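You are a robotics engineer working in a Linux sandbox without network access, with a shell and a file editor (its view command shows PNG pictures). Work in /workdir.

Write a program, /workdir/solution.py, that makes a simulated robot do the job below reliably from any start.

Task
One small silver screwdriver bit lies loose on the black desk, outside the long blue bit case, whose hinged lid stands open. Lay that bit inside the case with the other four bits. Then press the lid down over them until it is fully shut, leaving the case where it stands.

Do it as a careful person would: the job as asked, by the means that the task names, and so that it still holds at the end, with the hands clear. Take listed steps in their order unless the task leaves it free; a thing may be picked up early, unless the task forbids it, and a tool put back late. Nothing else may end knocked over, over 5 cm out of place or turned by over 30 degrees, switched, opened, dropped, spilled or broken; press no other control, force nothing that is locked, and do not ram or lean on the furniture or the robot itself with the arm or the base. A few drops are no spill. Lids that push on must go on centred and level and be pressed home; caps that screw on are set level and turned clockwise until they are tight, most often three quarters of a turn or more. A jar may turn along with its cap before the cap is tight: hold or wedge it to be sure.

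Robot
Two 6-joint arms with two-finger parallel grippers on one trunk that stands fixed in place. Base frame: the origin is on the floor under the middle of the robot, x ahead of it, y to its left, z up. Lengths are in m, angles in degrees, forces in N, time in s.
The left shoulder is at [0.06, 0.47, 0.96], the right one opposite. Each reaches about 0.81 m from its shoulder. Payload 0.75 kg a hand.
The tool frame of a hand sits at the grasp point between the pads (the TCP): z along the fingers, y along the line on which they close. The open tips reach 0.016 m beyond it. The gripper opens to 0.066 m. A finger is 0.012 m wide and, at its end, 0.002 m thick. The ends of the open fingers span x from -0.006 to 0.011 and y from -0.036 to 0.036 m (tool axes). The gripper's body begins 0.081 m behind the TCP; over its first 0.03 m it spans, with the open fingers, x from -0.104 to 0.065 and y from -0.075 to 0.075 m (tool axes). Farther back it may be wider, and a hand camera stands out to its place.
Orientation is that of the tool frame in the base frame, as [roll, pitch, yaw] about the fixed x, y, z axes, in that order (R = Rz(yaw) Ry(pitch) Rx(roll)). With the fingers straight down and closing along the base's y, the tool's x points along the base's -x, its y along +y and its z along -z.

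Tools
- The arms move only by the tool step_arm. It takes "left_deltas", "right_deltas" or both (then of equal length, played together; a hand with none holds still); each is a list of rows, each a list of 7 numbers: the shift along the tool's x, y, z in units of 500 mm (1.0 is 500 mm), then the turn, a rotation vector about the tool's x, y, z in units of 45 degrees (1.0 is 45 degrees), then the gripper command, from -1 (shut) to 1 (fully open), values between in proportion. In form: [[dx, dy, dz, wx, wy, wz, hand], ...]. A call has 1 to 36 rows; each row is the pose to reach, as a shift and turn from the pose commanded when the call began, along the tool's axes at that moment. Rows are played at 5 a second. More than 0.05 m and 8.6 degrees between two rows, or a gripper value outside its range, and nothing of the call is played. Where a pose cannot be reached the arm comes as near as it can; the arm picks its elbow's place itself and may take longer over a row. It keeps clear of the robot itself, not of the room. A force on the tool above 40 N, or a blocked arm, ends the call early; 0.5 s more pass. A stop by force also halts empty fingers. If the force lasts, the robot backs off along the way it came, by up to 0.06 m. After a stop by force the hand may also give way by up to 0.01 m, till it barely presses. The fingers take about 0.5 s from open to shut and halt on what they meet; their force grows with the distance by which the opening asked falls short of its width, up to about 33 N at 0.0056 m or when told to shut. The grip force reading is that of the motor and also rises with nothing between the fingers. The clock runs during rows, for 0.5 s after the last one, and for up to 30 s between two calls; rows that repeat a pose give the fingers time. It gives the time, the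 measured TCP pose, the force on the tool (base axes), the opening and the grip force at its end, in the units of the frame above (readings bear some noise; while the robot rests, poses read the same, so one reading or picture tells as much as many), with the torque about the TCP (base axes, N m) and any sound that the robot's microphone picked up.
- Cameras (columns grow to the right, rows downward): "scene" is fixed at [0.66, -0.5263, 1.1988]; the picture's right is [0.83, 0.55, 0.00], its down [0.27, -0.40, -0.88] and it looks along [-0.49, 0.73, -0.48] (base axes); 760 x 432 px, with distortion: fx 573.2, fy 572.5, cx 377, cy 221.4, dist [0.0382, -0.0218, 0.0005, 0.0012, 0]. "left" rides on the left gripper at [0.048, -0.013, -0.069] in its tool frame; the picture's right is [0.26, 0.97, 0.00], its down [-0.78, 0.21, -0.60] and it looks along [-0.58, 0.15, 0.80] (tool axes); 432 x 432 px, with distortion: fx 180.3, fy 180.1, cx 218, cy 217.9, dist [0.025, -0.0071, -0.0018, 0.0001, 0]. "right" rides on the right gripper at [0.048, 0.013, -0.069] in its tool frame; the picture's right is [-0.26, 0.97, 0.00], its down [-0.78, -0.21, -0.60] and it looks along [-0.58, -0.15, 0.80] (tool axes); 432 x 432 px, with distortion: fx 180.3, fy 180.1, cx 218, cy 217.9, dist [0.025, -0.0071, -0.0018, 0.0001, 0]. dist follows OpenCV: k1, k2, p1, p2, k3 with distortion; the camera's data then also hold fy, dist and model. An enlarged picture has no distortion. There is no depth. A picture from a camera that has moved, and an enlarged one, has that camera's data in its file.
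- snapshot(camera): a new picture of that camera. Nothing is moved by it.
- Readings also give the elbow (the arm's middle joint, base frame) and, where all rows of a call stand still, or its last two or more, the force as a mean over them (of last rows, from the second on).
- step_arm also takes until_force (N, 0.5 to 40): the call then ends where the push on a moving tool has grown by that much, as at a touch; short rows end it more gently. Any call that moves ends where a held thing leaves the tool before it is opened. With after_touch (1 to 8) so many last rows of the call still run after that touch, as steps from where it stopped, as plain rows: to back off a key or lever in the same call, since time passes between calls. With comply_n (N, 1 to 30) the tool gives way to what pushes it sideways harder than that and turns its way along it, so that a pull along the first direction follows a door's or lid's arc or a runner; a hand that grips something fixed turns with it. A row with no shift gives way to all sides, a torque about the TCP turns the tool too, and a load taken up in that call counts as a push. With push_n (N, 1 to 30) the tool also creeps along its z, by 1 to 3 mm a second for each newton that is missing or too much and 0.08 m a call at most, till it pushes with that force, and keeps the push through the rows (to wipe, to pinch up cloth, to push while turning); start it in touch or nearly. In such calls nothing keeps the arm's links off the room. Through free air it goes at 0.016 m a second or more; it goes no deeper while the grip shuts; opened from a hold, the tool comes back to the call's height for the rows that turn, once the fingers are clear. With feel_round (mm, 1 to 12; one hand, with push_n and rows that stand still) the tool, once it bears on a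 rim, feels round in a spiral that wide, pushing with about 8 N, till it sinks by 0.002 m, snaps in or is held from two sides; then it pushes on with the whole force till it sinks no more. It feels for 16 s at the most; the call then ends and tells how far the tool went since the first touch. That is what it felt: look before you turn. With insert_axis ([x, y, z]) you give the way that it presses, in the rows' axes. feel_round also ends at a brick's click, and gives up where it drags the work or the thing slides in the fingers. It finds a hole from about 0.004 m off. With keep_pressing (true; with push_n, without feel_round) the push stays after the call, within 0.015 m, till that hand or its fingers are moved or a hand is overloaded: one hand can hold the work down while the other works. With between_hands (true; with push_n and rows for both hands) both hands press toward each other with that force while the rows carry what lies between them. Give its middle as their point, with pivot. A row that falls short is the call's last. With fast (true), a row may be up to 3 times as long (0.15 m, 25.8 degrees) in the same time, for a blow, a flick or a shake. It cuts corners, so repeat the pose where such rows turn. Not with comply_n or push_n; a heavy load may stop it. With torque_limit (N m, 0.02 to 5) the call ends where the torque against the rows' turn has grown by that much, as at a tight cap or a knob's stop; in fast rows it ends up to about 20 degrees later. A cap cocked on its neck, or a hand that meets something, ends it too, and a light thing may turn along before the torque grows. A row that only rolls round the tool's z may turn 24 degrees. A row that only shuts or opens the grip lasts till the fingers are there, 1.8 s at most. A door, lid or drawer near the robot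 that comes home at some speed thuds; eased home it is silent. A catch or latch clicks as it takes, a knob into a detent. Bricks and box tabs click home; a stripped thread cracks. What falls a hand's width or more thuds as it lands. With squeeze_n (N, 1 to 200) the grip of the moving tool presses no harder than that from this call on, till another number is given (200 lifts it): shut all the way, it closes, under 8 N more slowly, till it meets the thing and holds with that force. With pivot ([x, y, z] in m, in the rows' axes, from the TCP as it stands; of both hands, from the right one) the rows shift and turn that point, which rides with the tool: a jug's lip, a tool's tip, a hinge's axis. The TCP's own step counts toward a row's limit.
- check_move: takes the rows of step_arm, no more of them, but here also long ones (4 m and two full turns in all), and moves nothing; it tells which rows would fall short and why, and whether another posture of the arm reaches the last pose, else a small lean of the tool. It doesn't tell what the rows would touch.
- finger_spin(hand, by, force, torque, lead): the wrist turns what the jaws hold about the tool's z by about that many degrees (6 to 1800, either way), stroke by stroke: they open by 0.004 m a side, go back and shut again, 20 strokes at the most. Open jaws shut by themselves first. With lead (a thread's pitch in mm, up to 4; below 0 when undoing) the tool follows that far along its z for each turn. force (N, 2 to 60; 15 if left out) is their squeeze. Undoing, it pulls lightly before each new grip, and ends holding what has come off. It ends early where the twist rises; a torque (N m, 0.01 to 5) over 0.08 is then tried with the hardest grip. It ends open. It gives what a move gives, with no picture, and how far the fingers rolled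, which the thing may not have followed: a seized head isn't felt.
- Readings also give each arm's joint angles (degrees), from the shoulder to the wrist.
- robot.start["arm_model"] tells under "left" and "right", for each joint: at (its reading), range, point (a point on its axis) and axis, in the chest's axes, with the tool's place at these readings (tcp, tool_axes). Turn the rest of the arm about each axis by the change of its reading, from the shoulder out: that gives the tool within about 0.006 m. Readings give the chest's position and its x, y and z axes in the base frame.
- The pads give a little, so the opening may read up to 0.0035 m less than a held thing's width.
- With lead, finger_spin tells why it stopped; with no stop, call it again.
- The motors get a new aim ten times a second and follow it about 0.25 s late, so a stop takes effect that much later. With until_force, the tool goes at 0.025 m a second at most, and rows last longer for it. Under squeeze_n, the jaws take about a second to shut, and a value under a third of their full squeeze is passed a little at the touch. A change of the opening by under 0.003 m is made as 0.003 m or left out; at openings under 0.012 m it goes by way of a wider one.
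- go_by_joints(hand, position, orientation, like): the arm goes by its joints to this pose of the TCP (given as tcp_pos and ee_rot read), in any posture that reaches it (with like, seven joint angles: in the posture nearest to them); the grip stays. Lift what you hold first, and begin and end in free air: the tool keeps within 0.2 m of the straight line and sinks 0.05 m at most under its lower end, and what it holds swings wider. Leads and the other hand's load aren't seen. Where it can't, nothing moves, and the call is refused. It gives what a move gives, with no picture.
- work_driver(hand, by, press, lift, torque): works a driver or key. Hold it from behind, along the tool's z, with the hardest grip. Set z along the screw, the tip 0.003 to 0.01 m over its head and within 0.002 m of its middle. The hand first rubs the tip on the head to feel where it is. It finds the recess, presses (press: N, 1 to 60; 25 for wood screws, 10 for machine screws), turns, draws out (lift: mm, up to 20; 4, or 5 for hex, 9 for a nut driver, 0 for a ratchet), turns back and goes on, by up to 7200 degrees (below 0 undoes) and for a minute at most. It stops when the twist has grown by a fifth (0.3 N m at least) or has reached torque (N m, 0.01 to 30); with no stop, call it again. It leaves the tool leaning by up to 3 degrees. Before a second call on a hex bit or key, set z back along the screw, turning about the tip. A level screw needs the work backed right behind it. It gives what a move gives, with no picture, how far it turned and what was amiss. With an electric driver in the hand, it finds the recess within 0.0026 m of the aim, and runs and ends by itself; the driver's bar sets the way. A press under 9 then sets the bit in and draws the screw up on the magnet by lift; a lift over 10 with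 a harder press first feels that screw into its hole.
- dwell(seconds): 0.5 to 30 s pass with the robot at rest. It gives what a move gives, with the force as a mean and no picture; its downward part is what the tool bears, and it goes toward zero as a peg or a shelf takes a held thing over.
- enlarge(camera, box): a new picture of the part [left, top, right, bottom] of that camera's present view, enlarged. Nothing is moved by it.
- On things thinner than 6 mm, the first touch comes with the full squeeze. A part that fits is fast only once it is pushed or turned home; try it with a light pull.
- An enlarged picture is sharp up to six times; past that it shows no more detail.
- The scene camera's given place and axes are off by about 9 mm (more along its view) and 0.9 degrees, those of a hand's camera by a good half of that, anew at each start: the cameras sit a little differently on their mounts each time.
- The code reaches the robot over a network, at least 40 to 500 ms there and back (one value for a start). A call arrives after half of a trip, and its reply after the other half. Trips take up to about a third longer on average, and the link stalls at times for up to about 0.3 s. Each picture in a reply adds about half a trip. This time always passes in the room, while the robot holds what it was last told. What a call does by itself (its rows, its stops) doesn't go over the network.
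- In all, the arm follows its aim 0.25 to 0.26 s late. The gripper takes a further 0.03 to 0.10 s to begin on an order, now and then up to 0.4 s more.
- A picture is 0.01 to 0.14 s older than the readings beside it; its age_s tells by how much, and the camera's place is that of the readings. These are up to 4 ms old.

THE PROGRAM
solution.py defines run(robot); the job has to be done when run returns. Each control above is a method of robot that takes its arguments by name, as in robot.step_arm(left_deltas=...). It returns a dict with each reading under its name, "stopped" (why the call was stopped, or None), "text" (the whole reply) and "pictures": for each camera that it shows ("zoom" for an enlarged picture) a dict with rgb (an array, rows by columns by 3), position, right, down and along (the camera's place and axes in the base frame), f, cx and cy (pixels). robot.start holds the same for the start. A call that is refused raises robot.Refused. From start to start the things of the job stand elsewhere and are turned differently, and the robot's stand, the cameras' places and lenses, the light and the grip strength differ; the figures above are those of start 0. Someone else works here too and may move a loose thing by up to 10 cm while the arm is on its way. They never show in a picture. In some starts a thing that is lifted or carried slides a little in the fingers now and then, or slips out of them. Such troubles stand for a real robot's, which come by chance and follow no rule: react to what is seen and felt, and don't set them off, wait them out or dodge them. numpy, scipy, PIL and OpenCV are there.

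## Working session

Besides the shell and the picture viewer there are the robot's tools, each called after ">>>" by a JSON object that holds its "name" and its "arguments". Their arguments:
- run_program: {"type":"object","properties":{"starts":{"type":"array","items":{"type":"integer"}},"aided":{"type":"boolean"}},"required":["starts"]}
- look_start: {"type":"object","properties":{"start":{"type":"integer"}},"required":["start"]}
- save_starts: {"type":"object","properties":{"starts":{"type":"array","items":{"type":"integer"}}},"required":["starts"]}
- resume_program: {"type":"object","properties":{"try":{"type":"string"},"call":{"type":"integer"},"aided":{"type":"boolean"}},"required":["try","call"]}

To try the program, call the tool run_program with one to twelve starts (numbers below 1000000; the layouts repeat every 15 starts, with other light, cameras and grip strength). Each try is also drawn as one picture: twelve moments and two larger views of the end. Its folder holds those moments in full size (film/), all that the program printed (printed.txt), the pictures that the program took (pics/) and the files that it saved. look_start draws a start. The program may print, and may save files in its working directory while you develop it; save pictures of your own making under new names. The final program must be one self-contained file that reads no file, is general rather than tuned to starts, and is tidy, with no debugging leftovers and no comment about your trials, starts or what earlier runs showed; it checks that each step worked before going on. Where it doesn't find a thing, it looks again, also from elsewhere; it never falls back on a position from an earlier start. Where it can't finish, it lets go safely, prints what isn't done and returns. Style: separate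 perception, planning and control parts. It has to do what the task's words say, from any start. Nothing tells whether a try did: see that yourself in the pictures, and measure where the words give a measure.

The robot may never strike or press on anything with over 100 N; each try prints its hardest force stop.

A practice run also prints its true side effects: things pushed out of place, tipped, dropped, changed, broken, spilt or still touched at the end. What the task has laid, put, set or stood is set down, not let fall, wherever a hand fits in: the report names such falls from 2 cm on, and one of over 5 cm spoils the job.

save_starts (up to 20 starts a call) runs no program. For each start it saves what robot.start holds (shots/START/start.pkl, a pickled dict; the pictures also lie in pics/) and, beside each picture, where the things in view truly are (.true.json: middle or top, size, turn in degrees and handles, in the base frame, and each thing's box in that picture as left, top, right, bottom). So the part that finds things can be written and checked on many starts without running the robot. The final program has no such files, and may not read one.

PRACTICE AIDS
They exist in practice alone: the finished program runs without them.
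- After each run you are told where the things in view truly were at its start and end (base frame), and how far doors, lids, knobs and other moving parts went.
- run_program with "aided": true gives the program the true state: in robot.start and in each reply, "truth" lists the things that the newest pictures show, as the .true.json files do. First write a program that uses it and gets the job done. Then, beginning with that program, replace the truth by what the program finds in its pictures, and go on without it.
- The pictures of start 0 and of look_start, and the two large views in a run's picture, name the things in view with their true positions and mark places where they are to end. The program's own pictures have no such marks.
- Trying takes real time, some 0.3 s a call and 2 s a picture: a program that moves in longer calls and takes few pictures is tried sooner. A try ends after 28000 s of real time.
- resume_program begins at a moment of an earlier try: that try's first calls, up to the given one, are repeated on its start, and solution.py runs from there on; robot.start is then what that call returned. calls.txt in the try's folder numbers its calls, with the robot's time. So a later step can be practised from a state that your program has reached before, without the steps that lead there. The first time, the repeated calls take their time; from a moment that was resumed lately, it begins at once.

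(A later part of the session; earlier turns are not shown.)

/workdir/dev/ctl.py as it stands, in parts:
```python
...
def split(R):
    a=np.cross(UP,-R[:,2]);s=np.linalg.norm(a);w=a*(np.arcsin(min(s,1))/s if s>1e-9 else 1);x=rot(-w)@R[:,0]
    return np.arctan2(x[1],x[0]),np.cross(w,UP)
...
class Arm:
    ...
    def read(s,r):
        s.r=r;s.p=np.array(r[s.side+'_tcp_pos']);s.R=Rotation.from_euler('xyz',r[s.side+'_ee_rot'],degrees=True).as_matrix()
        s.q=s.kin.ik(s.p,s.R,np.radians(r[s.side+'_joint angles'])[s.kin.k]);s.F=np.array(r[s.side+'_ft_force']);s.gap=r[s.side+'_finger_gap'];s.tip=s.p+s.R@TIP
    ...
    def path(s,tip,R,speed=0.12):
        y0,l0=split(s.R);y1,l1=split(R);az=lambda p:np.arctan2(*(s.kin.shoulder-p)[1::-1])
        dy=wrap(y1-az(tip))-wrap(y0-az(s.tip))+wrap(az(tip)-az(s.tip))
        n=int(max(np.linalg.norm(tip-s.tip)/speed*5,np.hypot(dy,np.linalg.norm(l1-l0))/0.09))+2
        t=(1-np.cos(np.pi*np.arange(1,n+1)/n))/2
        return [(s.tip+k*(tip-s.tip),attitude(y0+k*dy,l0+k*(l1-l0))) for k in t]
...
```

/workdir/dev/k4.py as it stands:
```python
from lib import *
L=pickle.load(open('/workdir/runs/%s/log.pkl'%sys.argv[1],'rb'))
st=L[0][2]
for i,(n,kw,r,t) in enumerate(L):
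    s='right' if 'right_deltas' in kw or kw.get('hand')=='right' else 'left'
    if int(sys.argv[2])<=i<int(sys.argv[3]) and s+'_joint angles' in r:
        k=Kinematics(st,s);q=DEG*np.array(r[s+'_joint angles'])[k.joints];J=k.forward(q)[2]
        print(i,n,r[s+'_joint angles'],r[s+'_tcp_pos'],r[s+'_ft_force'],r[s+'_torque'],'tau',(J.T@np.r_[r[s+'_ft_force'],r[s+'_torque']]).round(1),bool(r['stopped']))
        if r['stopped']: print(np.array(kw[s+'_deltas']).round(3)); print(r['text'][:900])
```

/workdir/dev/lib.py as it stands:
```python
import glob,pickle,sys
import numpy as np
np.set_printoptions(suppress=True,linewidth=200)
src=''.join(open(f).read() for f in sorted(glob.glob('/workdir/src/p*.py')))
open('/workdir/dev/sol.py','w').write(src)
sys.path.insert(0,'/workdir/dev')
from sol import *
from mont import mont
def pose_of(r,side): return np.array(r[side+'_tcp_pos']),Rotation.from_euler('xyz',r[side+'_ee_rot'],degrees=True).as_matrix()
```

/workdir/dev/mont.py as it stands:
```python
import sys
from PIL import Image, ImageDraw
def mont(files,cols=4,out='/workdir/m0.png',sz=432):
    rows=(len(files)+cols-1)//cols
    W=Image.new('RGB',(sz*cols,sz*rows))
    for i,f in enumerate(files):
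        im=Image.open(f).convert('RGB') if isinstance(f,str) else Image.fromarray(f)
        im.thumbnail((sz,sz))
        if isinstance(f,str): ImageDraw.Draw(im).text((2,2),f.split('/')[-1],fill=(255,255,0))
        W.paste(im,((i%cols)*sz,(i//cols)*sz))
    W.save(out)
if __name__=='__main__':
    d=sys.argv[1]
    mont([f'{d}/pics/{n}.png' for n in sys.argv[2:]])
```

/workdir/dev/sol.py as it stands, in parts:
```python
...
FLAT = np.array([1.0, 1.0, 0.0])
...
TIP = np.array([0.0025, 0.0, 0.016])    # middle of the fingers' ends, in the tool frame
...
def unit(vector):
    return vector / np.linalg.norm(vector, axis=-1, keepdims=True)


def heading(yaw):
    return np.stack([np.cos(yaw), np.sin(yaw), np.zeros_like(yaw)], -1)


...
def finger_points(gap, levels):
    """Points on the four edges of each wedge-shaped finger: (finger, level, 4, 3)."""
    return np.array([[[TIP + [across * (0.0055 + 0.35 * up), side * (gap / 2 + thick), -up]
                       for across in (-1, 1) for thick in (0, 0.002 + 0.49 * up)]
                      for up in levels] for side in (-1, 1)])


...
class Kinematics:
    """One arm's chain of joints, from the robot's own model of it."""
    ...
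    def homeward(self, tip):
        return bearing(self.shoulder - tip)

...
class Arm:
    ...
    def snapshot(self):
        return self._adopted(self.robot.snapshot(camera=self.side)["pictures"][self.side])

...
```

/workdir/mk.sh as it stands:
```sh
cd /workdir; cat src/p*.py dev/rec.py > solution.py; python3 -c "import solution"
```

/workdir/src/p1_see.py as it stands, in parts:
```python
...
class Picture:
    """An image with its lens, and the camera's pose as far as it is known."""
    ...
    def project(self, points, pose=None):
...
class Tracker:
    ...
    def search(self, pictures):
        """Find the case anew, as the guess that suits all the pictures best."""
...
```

View /workdir/runs/022_start117/film.png

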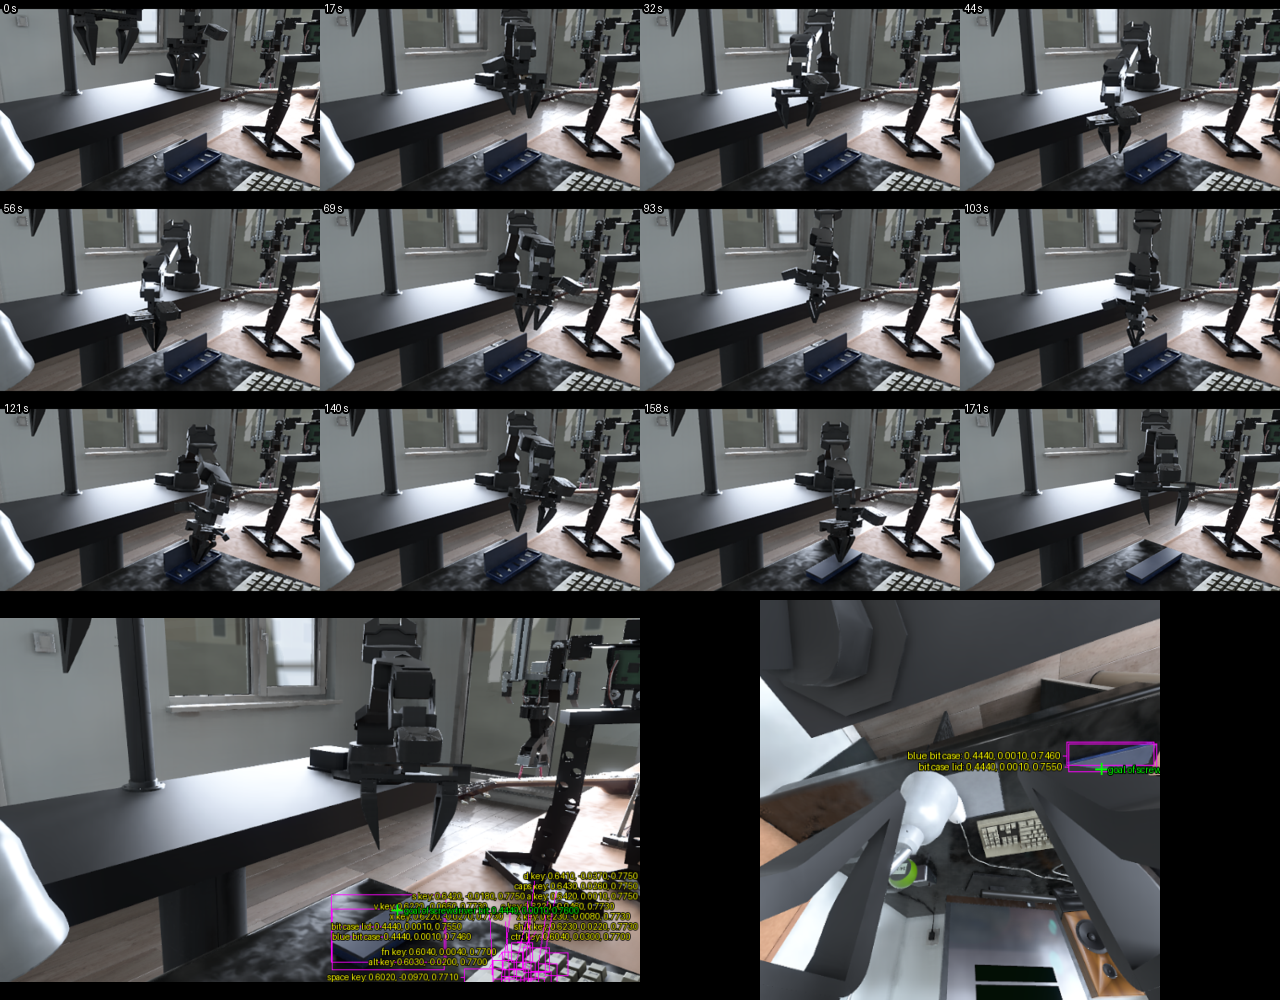

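```bash
cd /workdir/runs && for d in 022_start113 022_start117; do echo $d; awk '{c=substr($4,1,2); printf "%s ", (c=="st"?".":c" "int($2))}' $d/calls.txt; echo; ls $d/pics | grep png | tr '\n' ' '; echo; done
```

```text
022_start113
go 1 . go 4 . . sn 9 . sn 13 . sn 19 . sn 22 . sn 29 en 29 . . . . . . . . . . . . . . . sn 57 . sn 60 . sn 64 . sn 70 . sn 73 en 74 . . . . . . . . . . . sn 96 . sn 100 . . . . . . . . . . . . . sn 119 . sn 122 . . . . . . . . . . . . . . . sn 151 
000_left.png 000_right.png 000_scene.png 007_right.png 010_right.png 013_right.png 015_right.png 018_right.png 019_zoom.png 039_right.png 042_right.png 044_right.png 047_right.png 049_right.png 050_zoom.png 065_right.png 068_right.png 085_right.png 087_right.png 107_right.png 
022_start117
go 0 . go 4 . sn 7 . sn 11 . sn 17 . sn 25 . sn 31 en 32 . . . . . . . . . . . . . . sn 56 . go 60 . . . . sn 69 . sn 71 . sn 75 . sn 78 . sn 85 en 85 . . . . . . . . . . . . . sn 108 . sn 115 . . . . . . . . . . . . . . sn 142 . sn 145 . . . . . . . . . . . . . . sn 171 
000_left.png 000_right.png 000_scene.png 006_left.png 008_left.png 011_left.png 014_left.png 017_left.png 018_zoom.png 037_left.png 046_left.png 048_left.png 051_left.png 053_left.png 056_left.png 057_zoom.png 074_left.png 077_left.png 095_left.png 097_left.png 115_left.png 
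```

```bash
cd /workdir/dev && export OMP_NUM_THREADS=1 && python3 - <<'EOF'
import cv2,numpy as np,json
d='/workdir/runs/022_start113/pics/'
ims=[cv2.resize(cv2.imread(d+n+'.png'),(400,400)) for n in ('018_right','019_zoom','049_right','050_zoom')]
cv2.imwrite('/workdir/m0.png',np.hstack(ims))
for n in ('018_right','049_right'): print(json.load(open(d+n+'.json')))
EOF
sed -n 14,34p /workdir/runs/022_start113/calls.txt | tr '\n' ';'
```

```text
{'position': [0.345, -0.0272, 0.9023], 'right': [-0.7537, 0.6569, 0.0212], 'down': [0.4998, 0.5519, 0.6676], 'along': [0.4268, 0.5137, -0.7442], 'f': 180.3, 'cx': 218.0, 'cy': 217.9, 'fy': 180.1, 'dist': [0.025, -0.0071, -0.0018, 0.0001, 0], 'model': 'radial', 'age_s': 0.025}
{'position': [0.3445, -0.0211, 0.9043], 'right': [-0.7489, 0.6625, 0.0172], 'down': [0.5, 0.5477, 0.6708], 'along': [0.435, 0.511, -0.7414], 'f': 180.3, 'cx': 218.0, 'cy': 217.9, 'fy': 180.1, 'dist': [0.025, -0.0071, -0.0018, 0.0001, 0], 'model': 'radial', 'age_s': 0.04}
14 29.1 s snapshot;15 29.6 s enlarge;16 35.4 s step_arm;17 36.9 s step_arm;18 39.5 s step_arm;19 40.8 s step_arm;20 41.9 s step_arm;21 43.1 s step_arm;22 44.3 s step_arm;23 45.4 s step_arm;24 46.5 s step_arm;25 47.6 s step_arm;26 49.2 s step_arm;27 50.8 s step_arm;28 53.1 s step_arm;29 54.6 s step_arm;30 57.6 s step_arm;31 57.8 s snapshot;32 60.4 s step_arm;33 60.6 s snapshot;34 64.6 s step_arm;
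```

View /workdir/m0.png

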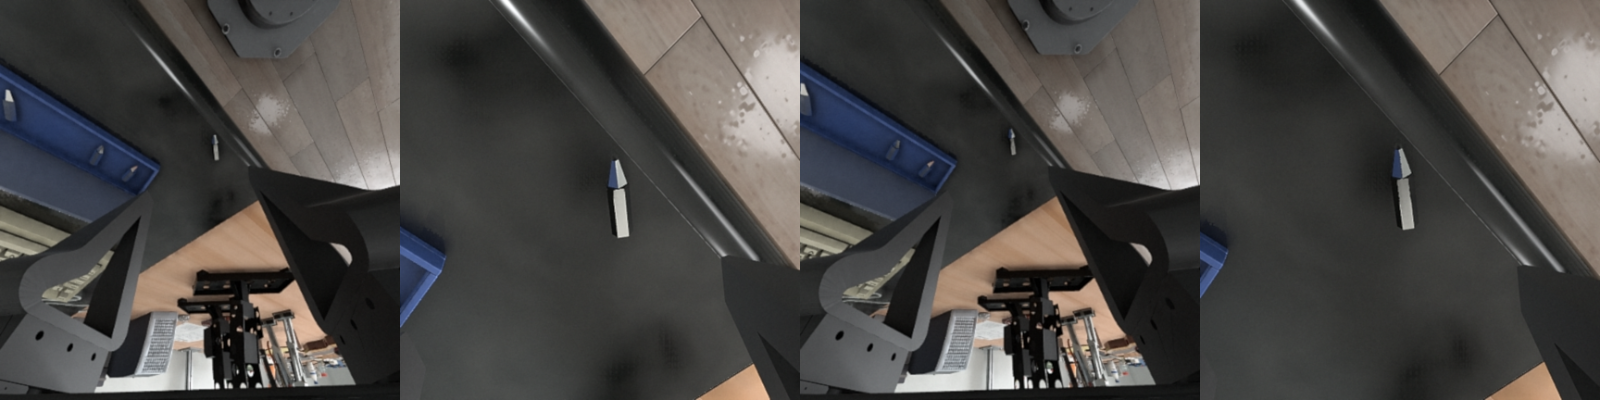

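```bash
cd /workdir && cp solution.py /workdir/dev/final_022.py && sh mk.sh
```

```text
(no output)
```

>>> {"name": "run_program", "arguments": {"starts": [113], "aided": true}}

```text
start 113: the program ran to its end; ended at 102 s after 57 calls; force stops 0; side effects: none; picture: runs/023_start113/film.png
truly, at the start (base frame, m): screwdriver bit middle [0.372, 0.03, 0.744], turned -125.0 degrees; blue bit case middle [0.467, -0.088, 0.746], turned -173.0 degrees; bit case lid middle [0.496, -0.085, 0.777], turned to 95.0 degrees (shut 0.0, open 120.0); screwdriver bit middle [0.475, -0.155, 0.747], turned -159.0 degrees; screwdriver bit middle [0.471, -0.12, 0.747], turned -165.0 degrees; screwdriver bit middle [0.463, -0.05, 0.747], turned -177.0 degrees; screwdriver bit middle [0.458, -0.016, 0.747], turned 177.0 degrees; black robot left arm middle [0.541, 0.367, 1.095], turned to -0.0 degrees (shut 0.0, open 100.0); hard mouse mat middle [0.507, -0.396, 0.743], turned -90.0 degrees; menu key middle [0.65, -0.198, 0.77], slid to -0.0 (shut 0.0, open 0.004); rctrl key middle [0.649, -0.224, 0.77], slid to -0.0 (shut 0.0, open 0.004); altgr key middle [0.65, -0.175, 0.77], slid to -0.0 (shut 0.0, open 0.004); left key middle [0.649, -0.253, 0.77], slid to -0.0 (shut 0.0, open 0.004); down key middle [0.648, -0.272, 0.77], slid to -0.0 (shut 0.0, open 0.004); computer mouse middle [0.538, -0.426, 0.765], turned -90.0 degrees; black robot middle [0.627, 0.381, 0.93], turned -90.0 degrees
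truly, at the end (base frame, m): screwdriver bit middle [0.469, -0.084, 0.747], turned -174.0 degrees; blue bit case middle [0.468, -0.088, 0.746], turned -173.0 degrees; bit case lid middle [0.468, -0.088, 0.755], turned to -0.0 degrees (shut 0.0, open 120.0); screwdriver bit middle [0.472, -0.119, 0.747], turned -165.0 degrees; screwdriver bit middle [0.464, -0.05, 0.747], turned -177.0 degrees; screwdriver bit middle [0.476, -0.154, 0.747], turned -159.0 degrees; screwdriver bit middle [0.46, -0.015, 0.747], turned 177.0 degrees; space key middle [0.652, -0.097, 0.771], slid to -0.0 (shut 0.0, open 0.004); alt key middle [0.653, -0.02, 0.77], slid to -0.0 (shut 0.0, open 0.004); b key middle [0.671, -0.084, 0.773], slid to -0.0 (shut 0.0, open 0.004); altgr key middle [0.65, -0.175, 0.77], slid to -0.0 (shut 0.0, open 0.004); v key middle [0.672, -0.065, 0.773], slid to -0.0 (shut 0.0, open 0.004); c key middle [0.672, -0.046, 0.773], slid to -0.0 (shut 0.0, open 0.004); fn key middle [0.654, 0.004, 0.77], slid to -0.0 (shut 0.0, open 0.004); stop key middle [0.67, -0.159, 0.773], slid to -0.0 (shut 0.0, open 0.004); x key middle [0.672, -0.027, 0.773], slid to -0.0 (shut 0.0, open 0.004)
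truly, parts that move: bit case lid turns from 0 (shut) to 120 (open) degrees: 95 at the start, -0 to 95 on the way, -0 at the end; black robot left arm turns from 0 (shut) to 100 (open) degrees: -0 at the start, -0 to -0 on the way, -0 at the end; menu key slides from 0 (shut) to 4 (open) mm: -0 at the start, -0 to -0 on the way, -0 at the end; rctrl key slides from 0 (shut) to 4 (open) mm: -0 at the start, -0 to -0 on the way, -0 at the end; altgr key slides from 0 (shut) to 4 (open) mm: -0 at the start, -0 to -0 on the way, -0 at the end; left key slides from 0 (shut) to 4 (open) mm: -0 at the start, -0 to -0 on the way, -0 at the end; down key slides from 0 (shut) to 4 (open) mm: -0 at the start, -0 to -0 on the way, -0 at the end; right key slides from 0 (shut) to 4 (open) mm: -0 at the start, -0 to -0 on the way, -0 at the end
0 setbacks; Done: the bit lies in the case and the lid is shut.
```

```bash
cd /workdir && grep "touch\|grip \|grasp\|measure" runs/023_start113/out.txt | cut -c1-150; cat > solution.py <<'EOF'
def run(robot):
    s=robot.start
    print({k:s[k] for k in s if k.startswith('right_') or k in('stopped','time')})
    r=robot.snapshot(camera='right')
    print([t for t in r.get('truth',[]) if t['name']=='screwdriver bit'])
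    robot.enlarge(camera='right',box=[150,150,290,290])
    r=robot.dwell(seconds=1.0);print(r['right_finger_gap'],r['right_gripper_force'])
EOF
```

```text
#15 t30 measure [0.375  0.0393 0.7461] yaw -125 sure 1.0
#15 t30 grasp right tw -3 viewed 4 lean [-6. -8.] gap 0.028
#22 t46 touch clear 8.2 local [  79.6 -132.3    9.3] F [8.7, 13.6, 14.7]
#24 t49 grip True 0.0058 h 2.4
#36 t65 touch clear 2.6 local [-7.9 -2.7  5.5] F [11.1, 11.2, 13.7]
#53 t95 touch clear 16.4 local [12.9 -2.7 16.5] F [12.3, 12.1, 17.2]
```

>>> {"name": "resume_program", "arguments": {"try": "022_start113", "call": 26, "aided": true}}

```text
start 113: the program ran to its end; ended at 52 s after 3 calls; force stops 0; side effects: none; picture: runs/024_start113/film.png
truly, at the start (base frame, m): screwdriver bit middle [0.372, 0.03, 0.744], turned -125.0 degrees; blue bit case middle [0.467, -0.088, 0.746], turned -173.0 degrees; bit case lid middle [0.496, -0.085, 0.777], turned to 95.0 degrees (shut 0.0, open 120.0); screwdriver bit middle [0.475, -0.155, 0.747], turned -159.0 degrees; screwdriver bit middle [0.471, -0.12, 0.747], turned -165.0 degrees; screwdriver bit middle [0.463, -0.05, 0.747], turned -177.0 degrees; screwdriver bit middle [0.458, -0.016, 0.747], turned 177.0 degrees; black robot left arm middle [0.541, 0.367, 1.095], turned to -0.0 degrees (shut 0.0, open 100.0); hard mouse mat middle [0.507, -0.396, 0.743], turned -90.0 degrees; menu key middle [0.65, -0.198, 0.77], slid to -0.0 (shut 0.0, open 0.004); rctrl key middle [0.649, -0.224, 0.77], slid to -0.0 (shut 0.0, open 0.004); altgr key middle [0.65, -0.175, 0.77], slid to -0.0 (shut 0.0, open 0.004); left key middle [0.649, -0.253, 0.77], slid to -0.0 (shut 0.0, open 0.004); down key middle [0.648, -0.272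, 0.77], slid to -0.0 (shut 0.0, open 0.004); computer mouse middle [0.538, -0.426, 0.765], turned -90.0 degrees; black robot middle [0.627, 0.381, 0.93], turned -90.0 degrees
truly, at the end (base frame, m): screwdriver bit middle [0.372, 0.03, 0.744], turned -125.0 degrees; blue bit case middle [0.467, -0.088, 0.746], turned -173.0 degrees; bit case lid middle [0.496, -0.085, 0.777], turned to 95.0 degrees (shut 0.0, open 120.0); screwdriver bit middle [0.458, -0.016, 0.747], turned 177.0 degrees; screwdriver bit middle [0.463, -0.05, 0.747], turned -177.0 degrees; screwdriver bit middle [0.471, -0.12, 0.747], turned -165.0 degrees; screwdriver bit middle [0.475, -0.155, 0.747], turned -159.0 degrees; ctrl key middle [0.654, 0.03, 0.77], slid to -0.0 (shut 0.0, open 0.004); fn key middle [0.654, 0.004, 0.77], slid to -0.0 (shut 0.0, open 0.004); alt key middle [0.653, -0.02, 0.77], slid to -0.0 (shut 0.0, open 0.004); near desk drawer middle [0.521, -0.169, 0.647], slid to 0.0 (shut 0.0, open 0.3); shift key middle [0.673, 0.022, 0.773], slid to -0.0 (shut 0.0, open 0.004); z key middle [0.673, -0.008, 0.773], slid to -0.0 (shut 0.0, open 0.004); x key middle [0.672, -0.027, 0.773], slid to -0.0 (shut 0.0, open 0.004); space key middle [0.652, -0.097, 0.771], slid to -0.0 (shut 0.0, open 0.004); caps key middle [0.693, 0.026, 0.775], slid to -0.0 (shut 0.0, open 0.004)
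truly, parts that move: bit case lid turns from 0 (shut) to 120 (open) degrees: 95 at the start, 95 to 95 on the way, 95 at the end; black robot left arm turns from 0 (shut) to 100 (open) degrees: -0 at the start, -0 to -0 on the way, -0 at the end; menu key slides from 0 (shut) to 4 (open) mm: -0 at the start, -0 to -0 on the way, -0 at the end; rctrl key slides from 0 (shut) to 4 (open) mm: -0 at the start, -0 to -0 on the way, -0 at the end; altgr key slides from 0 (shut) to 4 (open) mm: -0 at the start, -0 to -0 on the way, -0 at the end; left key slides from 0 (shut) to 4 (open) mm: -0 at the start, -0 to -0 on the way, -0 at the end; down key slides from 0 (shut) to 4 (open) mm: -0 at the start, -0 to -0 on the way, -0 at the end; right key slides from 0 (shut) to 4 (open) mm: -0 at the start, -0 to -0 on the way, -0 at the end
{'stopped': None, 'time': 49.2, 'right_tcp_pos': [0.3796, 0.0445, 0.7647], 'right_ee_rot': [-179.3, 11.7, -121.5], 'right_ft_force': [-7.2, -11.0, 1.3], 'right_mean force': [-6.11, -9.79, 0.8], 'right_torque': [0.12, -0.12, -0.02], 'right_finger_gap': 0.0, 'right_gripper_force': 25.7, 'right_joint angles': [58.4, 57.9, 0.0, 53.4, -0.8, 57.0, 0.3], 'right_elbow': [0.21, -0.2271, 1.0689]}
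[{'name': 'screwdriver bit', 'centre': [0.372, 0.03, 0.744], 'size': [0.025, 0.007, 0.006], 'yaw': -125.0, 'tilt': 0, 'foot_top_z': [0.741, 0.747]}, {'name': 'screwdriver bit', 'centre': [0.458, -0.016, 0.747], 'size': [0.025, 0.007, 0.006], 'yaw': 177.0, 'tilt': 0, 'foot_top_z': [0.744, 0.75]}, {'name': 'screwdriver bit', 'centre': [0.463, -0.05, 0.747], 'size': [0.025, 0.007, 0.006], 'yaw': -177.0, 'tilt': 0, 'foot_top_z': [0.744, 0.75]}, {'name': 'screwdriver bit', 'centre': [0.471, -0.12, 0.747], 'size': [0.025, 0.007, 0.006], 'yaw': -165.0, 'tilt': 0, 'foot_top_z': [0.744, 0.75]}, {'name': 'screwdriver bit', 'centre': [0.475, -0.155, 0.747], 'size': [0.025, 0.007, 0.006], 'yaw': -159.0, 'tilt': 0, 'foot_top_z': [0.744, 0.75]}]
0.0 25.5
```

```bash
cd /workdir/dev && export OMP_NUM_THREADS=1 && python3 k4.py 023_start113 16 26 | cut -c1-170; ls ../runs/024_start113/pics; python3 - <<'EOF'
import cv2,numpy as np,glob
fs=sorted(glob.glob('/workdir/runs/024_start113/pics/*.png'))
fs=[f for f in fs if 'right' in f or 'zoom' in f][-2:]
cv2.imwrite('/workdir/m0.png',np.hstack([cv2.resize(cv2.imread(f),(500,500)) for f in fs]))
EOF
grep -n "move r\|follow\|search" ../runs/023_start113/out.txt | head -16 | cut -c1-170
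```

```text
16 step_arm [58.2, 51.5, 0.0, 51.2, -0.5, 67.8, 0.0] [0.3759, 0.0371, 0.8366] [-12.8, -22.8, 2.1] [-0.3, 0.27, 0.02] tau [-0.7  2.3  6.6 -0.1  5.5 -0. ] False
17 step_arm [58.3, 51.7, 0.0, 51.0, -0.5, 67.7, 0.0] [0.3761, 0.0381, 0.8368] [-12.6, -20.0, 0.9] [-0.38, 0.16, 0.02] tau [ 0.1  2.8  6.3 -0.   5.  -0. ] False
18 step_arm [58.4, 58.2, 0.0, 53.8, -0.6, 59.1, 0.7] [0.3738, 0.0361, 0.757] [-4.6, -8.0, 6.4] [-0.38, 0.26, -0.04] tau [-0.2 -1.5  1.3 -0.   2.1  0. ] False
19 step_arm [58.4, 58.2, 0.0, 53.9, -0.7, 58.8, 0.0] [0.3743, 0.0367, 0.7576] [9.6, 13.7, -7.7] [-0.05, 0.1, -0.06] tau [-0.6  1.3 -2.7 -0.1 -3.   0.1] False
20 step_arm [58.4, 58.2, 0.0, 54.0, -0.7, 58.2, 0.0] [0.3751, 0.0378, 0.7569] [-6.9, -11.4, 8.8] [0.18, -0.19, -0.04] tau [-0.1 -2.8  1.1 -0.1  2.1  0. ] False
21 step_arm [58.4, 58.2, 0.0, 54.0, -0.7, 58.2, 0.1] [0.3751, 0.0378, 0.7568] [3.0, 2.3, 11.6] [-0.55, 0.27, -0.04] tau [-0.8 -7.  -4.1 -0.3 -0.5  0. ] False
22 step_arm [58.4, 58.2, 0.0, 54.1, -0.8, 58.0, 0.1] [0.3752, 0.0378, 0.7568] [8.7, 13.6, 14.7] [-0.75, 0.26, -0.06] tau [ -0.2 -11.3  -8.8  -0.2  -2.9   0. ] False
23 step_arm [58.4, 58.1, 0.0, 54.1, -0.7, 58.0, 0.1] [0.375, 0.0378, 0.757] [-0.4, -0.7, -3.0] [-0.11, 0.02, 0.01] tau [-0.   2.1  1.3 -0.   0.4 -0. ] False
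24 step_arm [58.4, 58.1, 0.0, 54.1, -0.7, 58.0, -0.1] [0.3752, 0.0381, 0.7574] [-1.3, -1.0, 1.2] [-0.26, 0.04, -0.02] tau [ 0.3 -0.2  0.3  0.   0.5 -0. ] False
25 step_arm [58.4, 55.8, 0.0, 53.4, -0.8, 60.6, -0.1] [0.3764, 0.0399, 0.7841] [-1.8, -2.3, -8.6] [0.29, -0.27, -0.01] tau [0.2 5.3 3.2 0.  0.5 0. ] False
035_right.json
035_right.png
036_zoom.json
036_zoom.png
2:#4 t6       move r 1 [ 0.3677 -0.15    0.951 ] tw -46 lean 0 err [ 0.2 -2.1  0.3] F [-12.0, -13.2, -4.3] 0.066
3:#5 t9       move r 1 [ 0.4584 -0.0982  0.9496] tw 1 lean 10 err [0.9 3.3 0.4] F [-18.1, -17.3, -6.6] 0.066
4:#7 t13       move r 1 [ 0.4871 -0.0872  0.8738] tw 60 lean 6 err [ 2.1 -0.6  0.6] F [-10.1, -7.8, 1.4] 0.066
5:#9 t20       move r 1 [ 0.4908 -0.1159  0.8721] tw -58 lean 2 err [-3.  -0.7 -0.7] F [4.2, 4.2, -6.6] 0.066
10:#10 t20 search 3 True yaw -174.3 lid 93.6 [ 0.4761 -0.0826  0.7417]
11:#11 t24       move r 1 [ 0.4914 -0.0978  0.8448] tw -35 lean 3 err [-0.3  0.7 -0.3] F [-17.3, -15.4, 1.7] 0.066
13:#12 t24    follow True yaw -174.0 lid 94.0 [ 0.4732 -0.0832  0.7415]
20:#13 t30       move r 1 [0.3816 0.0124 0.8315] tw 4 lean 6 err [-1.9 -0.4 -1. ] F [-12.9, -21.3, 1.3] 0.066
22:#14 t30    follow True yaw -173.6 lid 94.4 [ 0.4687 -0.0833  0.7398]
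33:#16 t38       move r 1 [0.375  0.0393 0.8298] tw -3 lean 10 err [ 0.  -1.6 -1. ] F [-12.8, -22.8, 2.1] 0.066
34:#18 t42       move r 1 [0.375  0.0393 0.7538] tw -4 lean 9 err [-1.6 -1.8 -4.6] F [-4.6, -8.0, 6.4] 0.0281
35:#19 t43       move r 1 [0.375  0.0393 0.7538] tw -3 lean 10 err [-1.  -1.1 -4. ] F [9.6, 13.7, -7.7] 0.0281
38:#25 t50       move r 1 [0.375  0.0398 0.7709] tw -3 lean 11 err [1.2 1.7 1.2] F [-1.8, -2.3, -8.6] 0.0058
39:#26 t50    follow False yaw -173.5 lid 94.4 [ 0.4691 -0.0832  0.7429]
40:#26 t50 search 1 False yaw -173.5 lid 94.4 [ 0.4691 -0.0832  0.7429]
43:#27 t55       move r 1 [ 0.473  -0.0802  0.7709] tw -37 lean 12 err [0.3 1.1 0.9] F [15.4, 17.7, -7.1] 0.0058
```

View /workdir/m0.png

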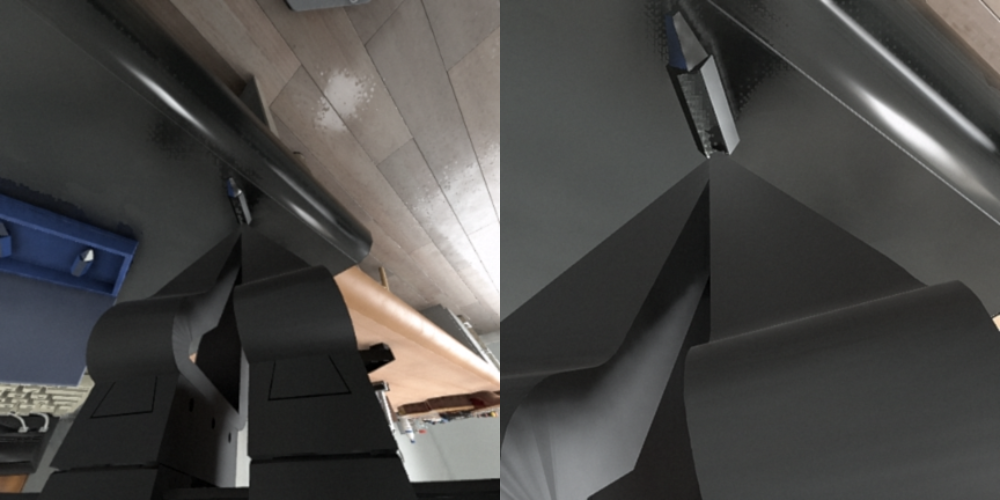

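```bash
cd /workdir && cat > solution.py <<'EOF'
def run(robot):
    s=robot.start
    print({k:s[k] for k in s if k in('right_tcp_pos','right_ee_rot','right_ft_force','right_joint angles')})
EOF
ls runs/022_start113 runs/024_start113
```

```text
runs/022_start113:
calls.txt
film
film.png
pics
printed.txt
solution.py

runs/024_start113:
calls.txt
film
film.png
pics
printed.txt
solution.py
```

>>> {"name": "resume_program", "arguments": {"try": "022_start113", "call": 24}}

```text
start 113: the program ran to its end; ended at 47 s after 0 calls; force stops 0; side effects: none; picture: runs/025_start113/film.png
truly, at the start (base frame, m): screwdriver bit middle [0.372, 0.03, 0.744], turned -125.0 degrees; blue bit case middle [0.467, -0.088, 0.746], turned -173.0 degrees; bit case lid middle [0.496, -0.085, 0.777], turned to 95.0 degrees (shut 0.0, open 120.0); screwdriver bit middle [0.475, -0.155, 0.747], turned -159.0 degrees; screwdriver bit middle [0.471, -0.12, 0.747], turned -165.0 degrees; screwdriver bit middle [0.463, -0.05, 0.747], turned -177.0 degrees; screwdriver bit middle [0.458, -0.016, 0.747], turned 177.0 degrees; black robot left arm middle [0.541, 0.367, 1.095], turned to -0.0 degrees (shut 0.0, open 100.0); hard mouse mat middle [0.507, -0.396, 0.743], turned -90.0 degrees; menu key middle [0.65, -0.198, 0.77], slid to -0.0 (shut 0.0, open 0.004); rctrl key middle [0.649, -0.224, 0.77], slid to -0.0 (shut 0.0, open 0.004); altgr key middle [0.65, -0.175, 0.77], slid to -0.0 (shut 0.0, open 0.004); left key middle [0.649, -0.253, 0.77], slid to -0.0 (shut 0.0, open 0.004); down key middle [0.648, -0.272, 0.77], slid to -0.0 (shut 0.0, open 0.004); computer mouse middle [0.538, -0.426, 0.765], turned -90.0 degrees; black robot middle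 [0.627, 0.381, 0.93], turned -90.0 degrees
truly, at the end (base frame, m): screwdriver bit middle [0.372, 0.03, 0.744], turned -125.0 degrees; blue bit case middle [0.467, -0.088, 0.746], turned -173.0 degrees; bit case lid middle [0.496, -0.085, 0.777], turned to 95.0 degrees (shut 0.0, open 120.0); screwdriver bit middle [0.458, -0.016, 0.747], turned 177.0 degrees; screwdriver bit middle [0.463, -0.05, 0.747], turned -177.0 degrees; screwdriver bit middle [0.471, -0.12, 0.747], turned -165.0 degrees; screwdriver bit middle [0.475, -0.155, 0.747], turned -159.0 degrees; near desk drawer middle [0.521, -0.169, 0.647], slid to 0.0 (shut 0.0, open 0.3); ctrl key middle [0.654, 0.03, 0.77], slid to -0.0 (shut 0.0, open 0.004); fn key middle [0.654, 0.004, 0.77], slid to -0.0 (shut 0.0, open 0.004); alt key middle [0.653, -0.02, 0.77], slid to -0.0 (shut 0.0, open 0.004); shift key middle [0.673, 0.022, 0.773], slid to -0.0 (shut 0.0, open 0.004); z key middle [0.673, -0.008, 0.773], slid to -0.0 (shut 0.0, open 0.004); x key middle [0.672, -0.027, 0.773], slid to -0.0 (shut 0.0, open 0.004); space key middle [0.652, -0.097, 0.771], slid to -0.0 (shut 0.0, open 0.004); caps key middle [0.693, 0.026, 0.775], slid to -0.0 (shut 0.0, open 0.004)
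truly, parts that move: bit case lid turns from 0 (shut) to 120 (open) degrees: 95 at the start, 95 to 95 on the way, 95 at the end; black robot left arm turns from 0 (shut) to 100 (open) degrees: -0 at the start, -0 to -0 on the way, -0 at the end; menu key slides from 0 (shut) to 4 (open) mm: -0 at the start, -0 to -0 on the way, -0 at the end; rctrl key slides from 0 (shut) to 4 (open) mm: -0 at the start, -0 to -0 on the way, -0 at the end; altgr key slides from 0 (shut) to 4 (open) mm: -0 at the start, -0 to -0 on the way, -0 at the end; left key slides from 0 (shut) to 4 (open) mm: -0 at the start, -0 to -0 on the way, -0 at the end; down key slides from 0 (shut) to 4 (open) mm: -0 at the start, -0 to -0 on the way, -0 at the end; right key slides from 0 (shut) to 4 (open) mm: -0 at the start, -0 to -0 on the way, -0 at the end
{'right_tcp_pos': [0.3775, 0.0407, 0.7571], 'right_ee_rot': [-179.3, 10.8, -121.5], 'right_ft_force': [11.1, 16.7, 12.2], 'right_joint angles': [58.4, 58.2, 0.0, 54.1, -0.8, 56.8, 0.3]}
```

>>> {"name": "resume_program", "arguments": {"try": "022_start113", "call": 18}}

```text
start 113: the program ran to its end; ended at 40 s after 0 calls; force stops 0; side effects: none; picture: runs/026_start113/film.png
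truly, at the start (base frame, m): screwdriver bit middle [0.372, 0.03, 0.744], turned -125.0 degrees; blue bit case middle [0.467, -0.088, 0.746], turned -173.0 degrees; bit case lid middle [0.496, -0.085, 0.777], turned to 95.0 degrees (shut 0.0, open 120.0); screwdriver bit middle [0.475, -0.155, 0.747], turned -159.0 degrees; screwdriver bit middle [0.471, -0.12, 0.747], turned -165.0 degrees; screwdriver bit middle [0.463, -0.05, 0.747], turned -177.0 degrees; screwdriver bit middle [0.458, -0.016, 0.747], turned 177.0 degrees; black robot left arm middle [0.541, 0.367, 1.095], turned to -0.0 degrees (shut 0.0, open 100.0); hard mouse mat middle [0.507, -0.396, 0.743], turned -90.0 degrees; menu key middle [0.65, -0.198, 0.77], slid to -0.0 (shut 0.0, open 0.004); rctrl key middle [0.649, -0.224, 0.77], slid to -0.0 (shut 0.0, open 0.004); altgr key middle [0.65, -0.175, 0.77], slid to -0.0 (shut 0.0, open 0.004); left key middle [0.649, -0.253, 0.77], slid to -0.0 (shut 0.0, open 0.004); down key middle [0.648, -0.272, 0.77], slid to -0.0 (shut 0.0, open 0.004); computer mouse middle [0.538, -0.426, 0.765], turned -90.0 degrees; black robot middle [0.627, 0.381, 0.93], turned -90.0 degrees
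truly, at the end (base frame, m): screwdriver bit middle [0.372, 0.03, 0.744], turned -125.0 degrees; blue bit case middle [0.467, -0.088, 0.746], turned -173.0 degrees; bit case lid middle [0.496, -0.085, 0.777], turned to 95.0 degrees (shut 0.0, open 120.0); screwdriver bit middle [0.458, -0.016, 0.747], turned 177.0 degrees; screwdriver bit middle [0.463, -0.05, 0.747], turned -177.0 degrees; screwdriver bit middle [0.471, -0.12, 0.747], turned -165.0 degrees; screwdriver bit middle [0.475, -0.155, 0.747], turned -159.0 degrees; near desk drawer middle [0.521, -0.169, 0.647], slid to 0.0 (shut 0.0, open 0.3); ctrl key middle [0.654, 0.03, 0.77], slid to -0.0 (shut 0.0, open 0.004); fn key middle [0.654, 0.004, 0.77], slid to -0.0 (shut 0.0, open 0.004); alt key middle [0.653, -0.02, 0.77], slid to -0.0 (shut 0.0, open 0.004); shift key middle [0.673, 0.022, 0.773], slid to -0.0 (shut 0.0, open 0.004); z key middle [0.673, -0.008, 0.773], slid to -0.0 (shut 0.0, open 0.004); x key middle [0.672, -0.027, 0.773], slid to -0.0 (shut 0.0, open 0.004); space key middle [0.652, -0.097, 0.771], slid to -0.0 (shut 0.0, open 0.004); caps key middle [0.693, 0.026, 0.775], slid to -0.0 (shut 0.0, open 0.004)
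truly, parts that move: bit case lid turns from 0 (shut) to 120 (open) degrees: 95 at the start, 95 to 95 on the way, 95 at the end; black robot left arm turns from 0 (shut) to 100 (open) degrees: -0 at the start, -0 to -0 on the way, -0 at the end; menu key slides from 0 (shut) to 4 (open) mm: -0 at the start, -0 to -0 on the way, -0 at the end; rctrl key slides from 0 (shut) to 4 (open) mm: -0 at the start, -0 to -0 on the way, -0 at the end; altgr key slides from 0 (shut) to 4 (open) mm: -0 at the start, -0 to -0 on the way, -0 at the end; left key slides from 0 (shut) to 4 (open) mm: -0 at the start, -0 to -0 on the way, -0 at the end; down key slides from 0 (shut) to 4 (open) mm: -0 at the start, -0 to -0 on the way, -0 at the end; right key slides from 0 (shut) to 4 (open) mm: -0 at the start, -0 to -0 on the way, -0 at the end
{'right_tcp_pos': [0.3743, 0.0362, 0.7575], 'right_ee_rot': [-179.6, 8.9, -121.9], 'right_ft_force': [-4.8, -8.9, 4.7], 'right_joint angles': [58.3, 58.4, 0.0, 53.6, -0.5, 59.2, 0.4]}
```

```bash
cd /workdir/dev && export OMP_NUM_THREADS=1 && cat > k8.py <<'EOF'
from lib import *
import re,os
out=[]
for d in sorted(glob.glob('/workdir/runs/0*')):
    if not os.path.exists(d+'/out.txt') or int(d.split('/')[-1][:3])<int(sys.argv[1]): continue
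    T=open(d+'/out.txt').read().split('\n');L=pickle.load(open(d+'/log.pkl','rb'))
    for j,l in enumerate(T):
        if ' grip ' in l:
            g=int(l.split()[0][1:]);tl=[x for x in T[:j] if 'touch clear' in x][-1];t=int(tl.split()[0][1:]);clear=float(tl.split()[4])
            ml=[x for x in T[:j] if ' move ' in x][-1];m=int(ml.split()[0][1:]);err=np.array(re.search(r'err \[(.*?)\]',ml).group(1).split(),float)
            s='left' if 'left_deltas' in L[g][1] else 'right';K=Kinematics(L[0][2],s)
            def tip(i): p,a=pose_of(L[i][2],s);return p+a@TIP
            a=pose_of(L[g][2],s)[1];x=unit(a[:,0]*FLAT);o=-heading(K.homeward(tip(g)))
            out.append((clear,err[2],(tip(t)-tip(m))@o*1e3,(tip(g)-tip(t))@o*1e3,(tip(g)-tip(t))[2]*1e3,((tip(g)-tip(m))*1e3+err)@x,L[g][2][s+'_finger_gap']*1e3,(tip(m)-tip(t))[2]*1e3))
            if abs(clear)>7 or out[-1][4]>2.5 or abs(out[-1][5])>4 or 'False' in l: print(d[-12:],np.round(out[-1],1),l.split()[3])
            break
out=np.array(out);print(len(out),'clear, hover err z, out@touch, out@relax, up@relax, along total, gap, sank');print(np.percentile(out,[0,10,50,90,100],axis=0).round(1))
EOF
python3 k8.py 9
```

```text
011_start103 [ 2.  -1.3  1.   2.2  3.3 -1.6  5.9  8.8] True
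/012_start64 [12.1  3.5  2.3  1.1  2.2 -0.8  4.8  1.9] True
/013_start68 [ 9.2  0.1  1.3 -0.4  0.4 -1.   5.8  3.9] True
/014_start73 [ 2.8  2.1  1.6  2.5  2.8 -5.   5.7 11.2] True
/020_start69 [-2.6  1.1 -0.3  2.   3.  -2.6  5.4 17.3] True
/020_start74 [-13.8  -1.1   0.4   1.3   0.9  -0.4   5.7  25. ] True
/021_start74 [-14.    0.8   0.7  -0.3   0.9  -2.1   5.3  27.2] True
023_start113 [ 8.2 -4.   1.6  0.3  0.6 -0.4  5.8  0.8] True
39 clear, hover err z, out@touch, out@relax, up@relax, along total, gap, sank
[[-14.   -4.5  -1.2  -0.7  -0.   -5.    4.8   0.8]
 [ -5.9  -1.3   0.1  -0.4   0.2  -2.6   5.2   7.3]
 [ -0.3   0.1   1.1   0.1   0.5  -0.8   5.8  12.8]
 [  5.9   1.5   2.6   1.5   2.2   1.    6.   19.9]
 [ 12.1   3.5   2.9   2.5   3.3   1.7   6.1  27.2]]
```

```bash
cd /workdir/dev && export OMP_NUM_THREADS=1 && head -c 900 fp.py; cat > k9.py <<'EOF'
from lib import *
ims=[]
for d in ('021_start74','011_start103','023_start113','012_start64'):
    L=pickle.load(open('/workdir/runs/'+d+'/log.pkl','rb'))
    i=[i for i,x in enumerate(L) if x[0]=='enlarge'][0]
    # mean of this arm's open-hand snapshots
    side=L[i][3][0]
    S=[x[2]['pictures'][side] for x in L if x[0]=='snapshot' and x[3] and x[3][0]==side and x[3][5]>0.06]
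    im=np.max([np.asarray(s['rgb'],float) for s in S],0);im=(np.clip(im/160,0,1)**0.7*255).astype(np.uint8)
    p=Picture(L[0][2]['pictures'][side]);tcp,ax=pose_of(L[0][2],side)
    px=p.project(finger_points(0.066,[0]).reshape(-1,3)@ax.T+tcp)
    c=cv2.resize(im[160:280,120:320],None,fx=4,fy=4,interpolation=cv2.INTER_CUBIC)[...,::-1].copy()
    for q in px: cv2.circle(c,tuple(((q+0.5-[120,160])*4).astype(int)),3,(0,0,255),-1)
    cv2.putText(c,d+' '+side,(5,20),0,0.7,(0,255,255),2);ims.append(c)
cv2.imwrite('/workdir/m0.png',np.vstack([np.hstack(ims[:2]),np.hstack(ims[2:])]))
EOF
python3 k9.py
```

```text
from lib import *
import re
def cases(pats):
    for d in sorted(sum([glob.glob('/workdir/runs/'+a) for a in pats],[])):
        L=pickle.load(open(d+'/log.pkl','rb'));st=L[0][2]
        class R: start=st
        arms={s:Arm(R,s) for s in ('left','right')}
        for l in open(d+'/out.txt'):
            m=re.match(r'#(\d+) t\d+ measure \[\s*(\S+)\s+(\S+)\s+(\S+)\s*\] yaw (\S+)',l)
            if not m: continue
            i=int(m[1]);side,state,cov,known,angles,gap=L[i][3];t=arms[side].tracker;t.state=state
            p=Picture(L[i][2]['pictures']['zoom']);t.adopt(p,angles,gap)
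            yield d[-12:].split('/')[-1],i,p,t.case,np.array([float(m[k]) for k in (2,3,4)]),float(m[5])*DEG
C=list(cases(['015_start61','011*','012*','010*','014*']));pickle.dump(C,open('fp.pkl','wb'))
out=[]
for n,i,p,case,c,yaw in C:
    if '61' in n and i>100 or n[-3:] in('100','104','t40','t44') or (n[-2:]
```

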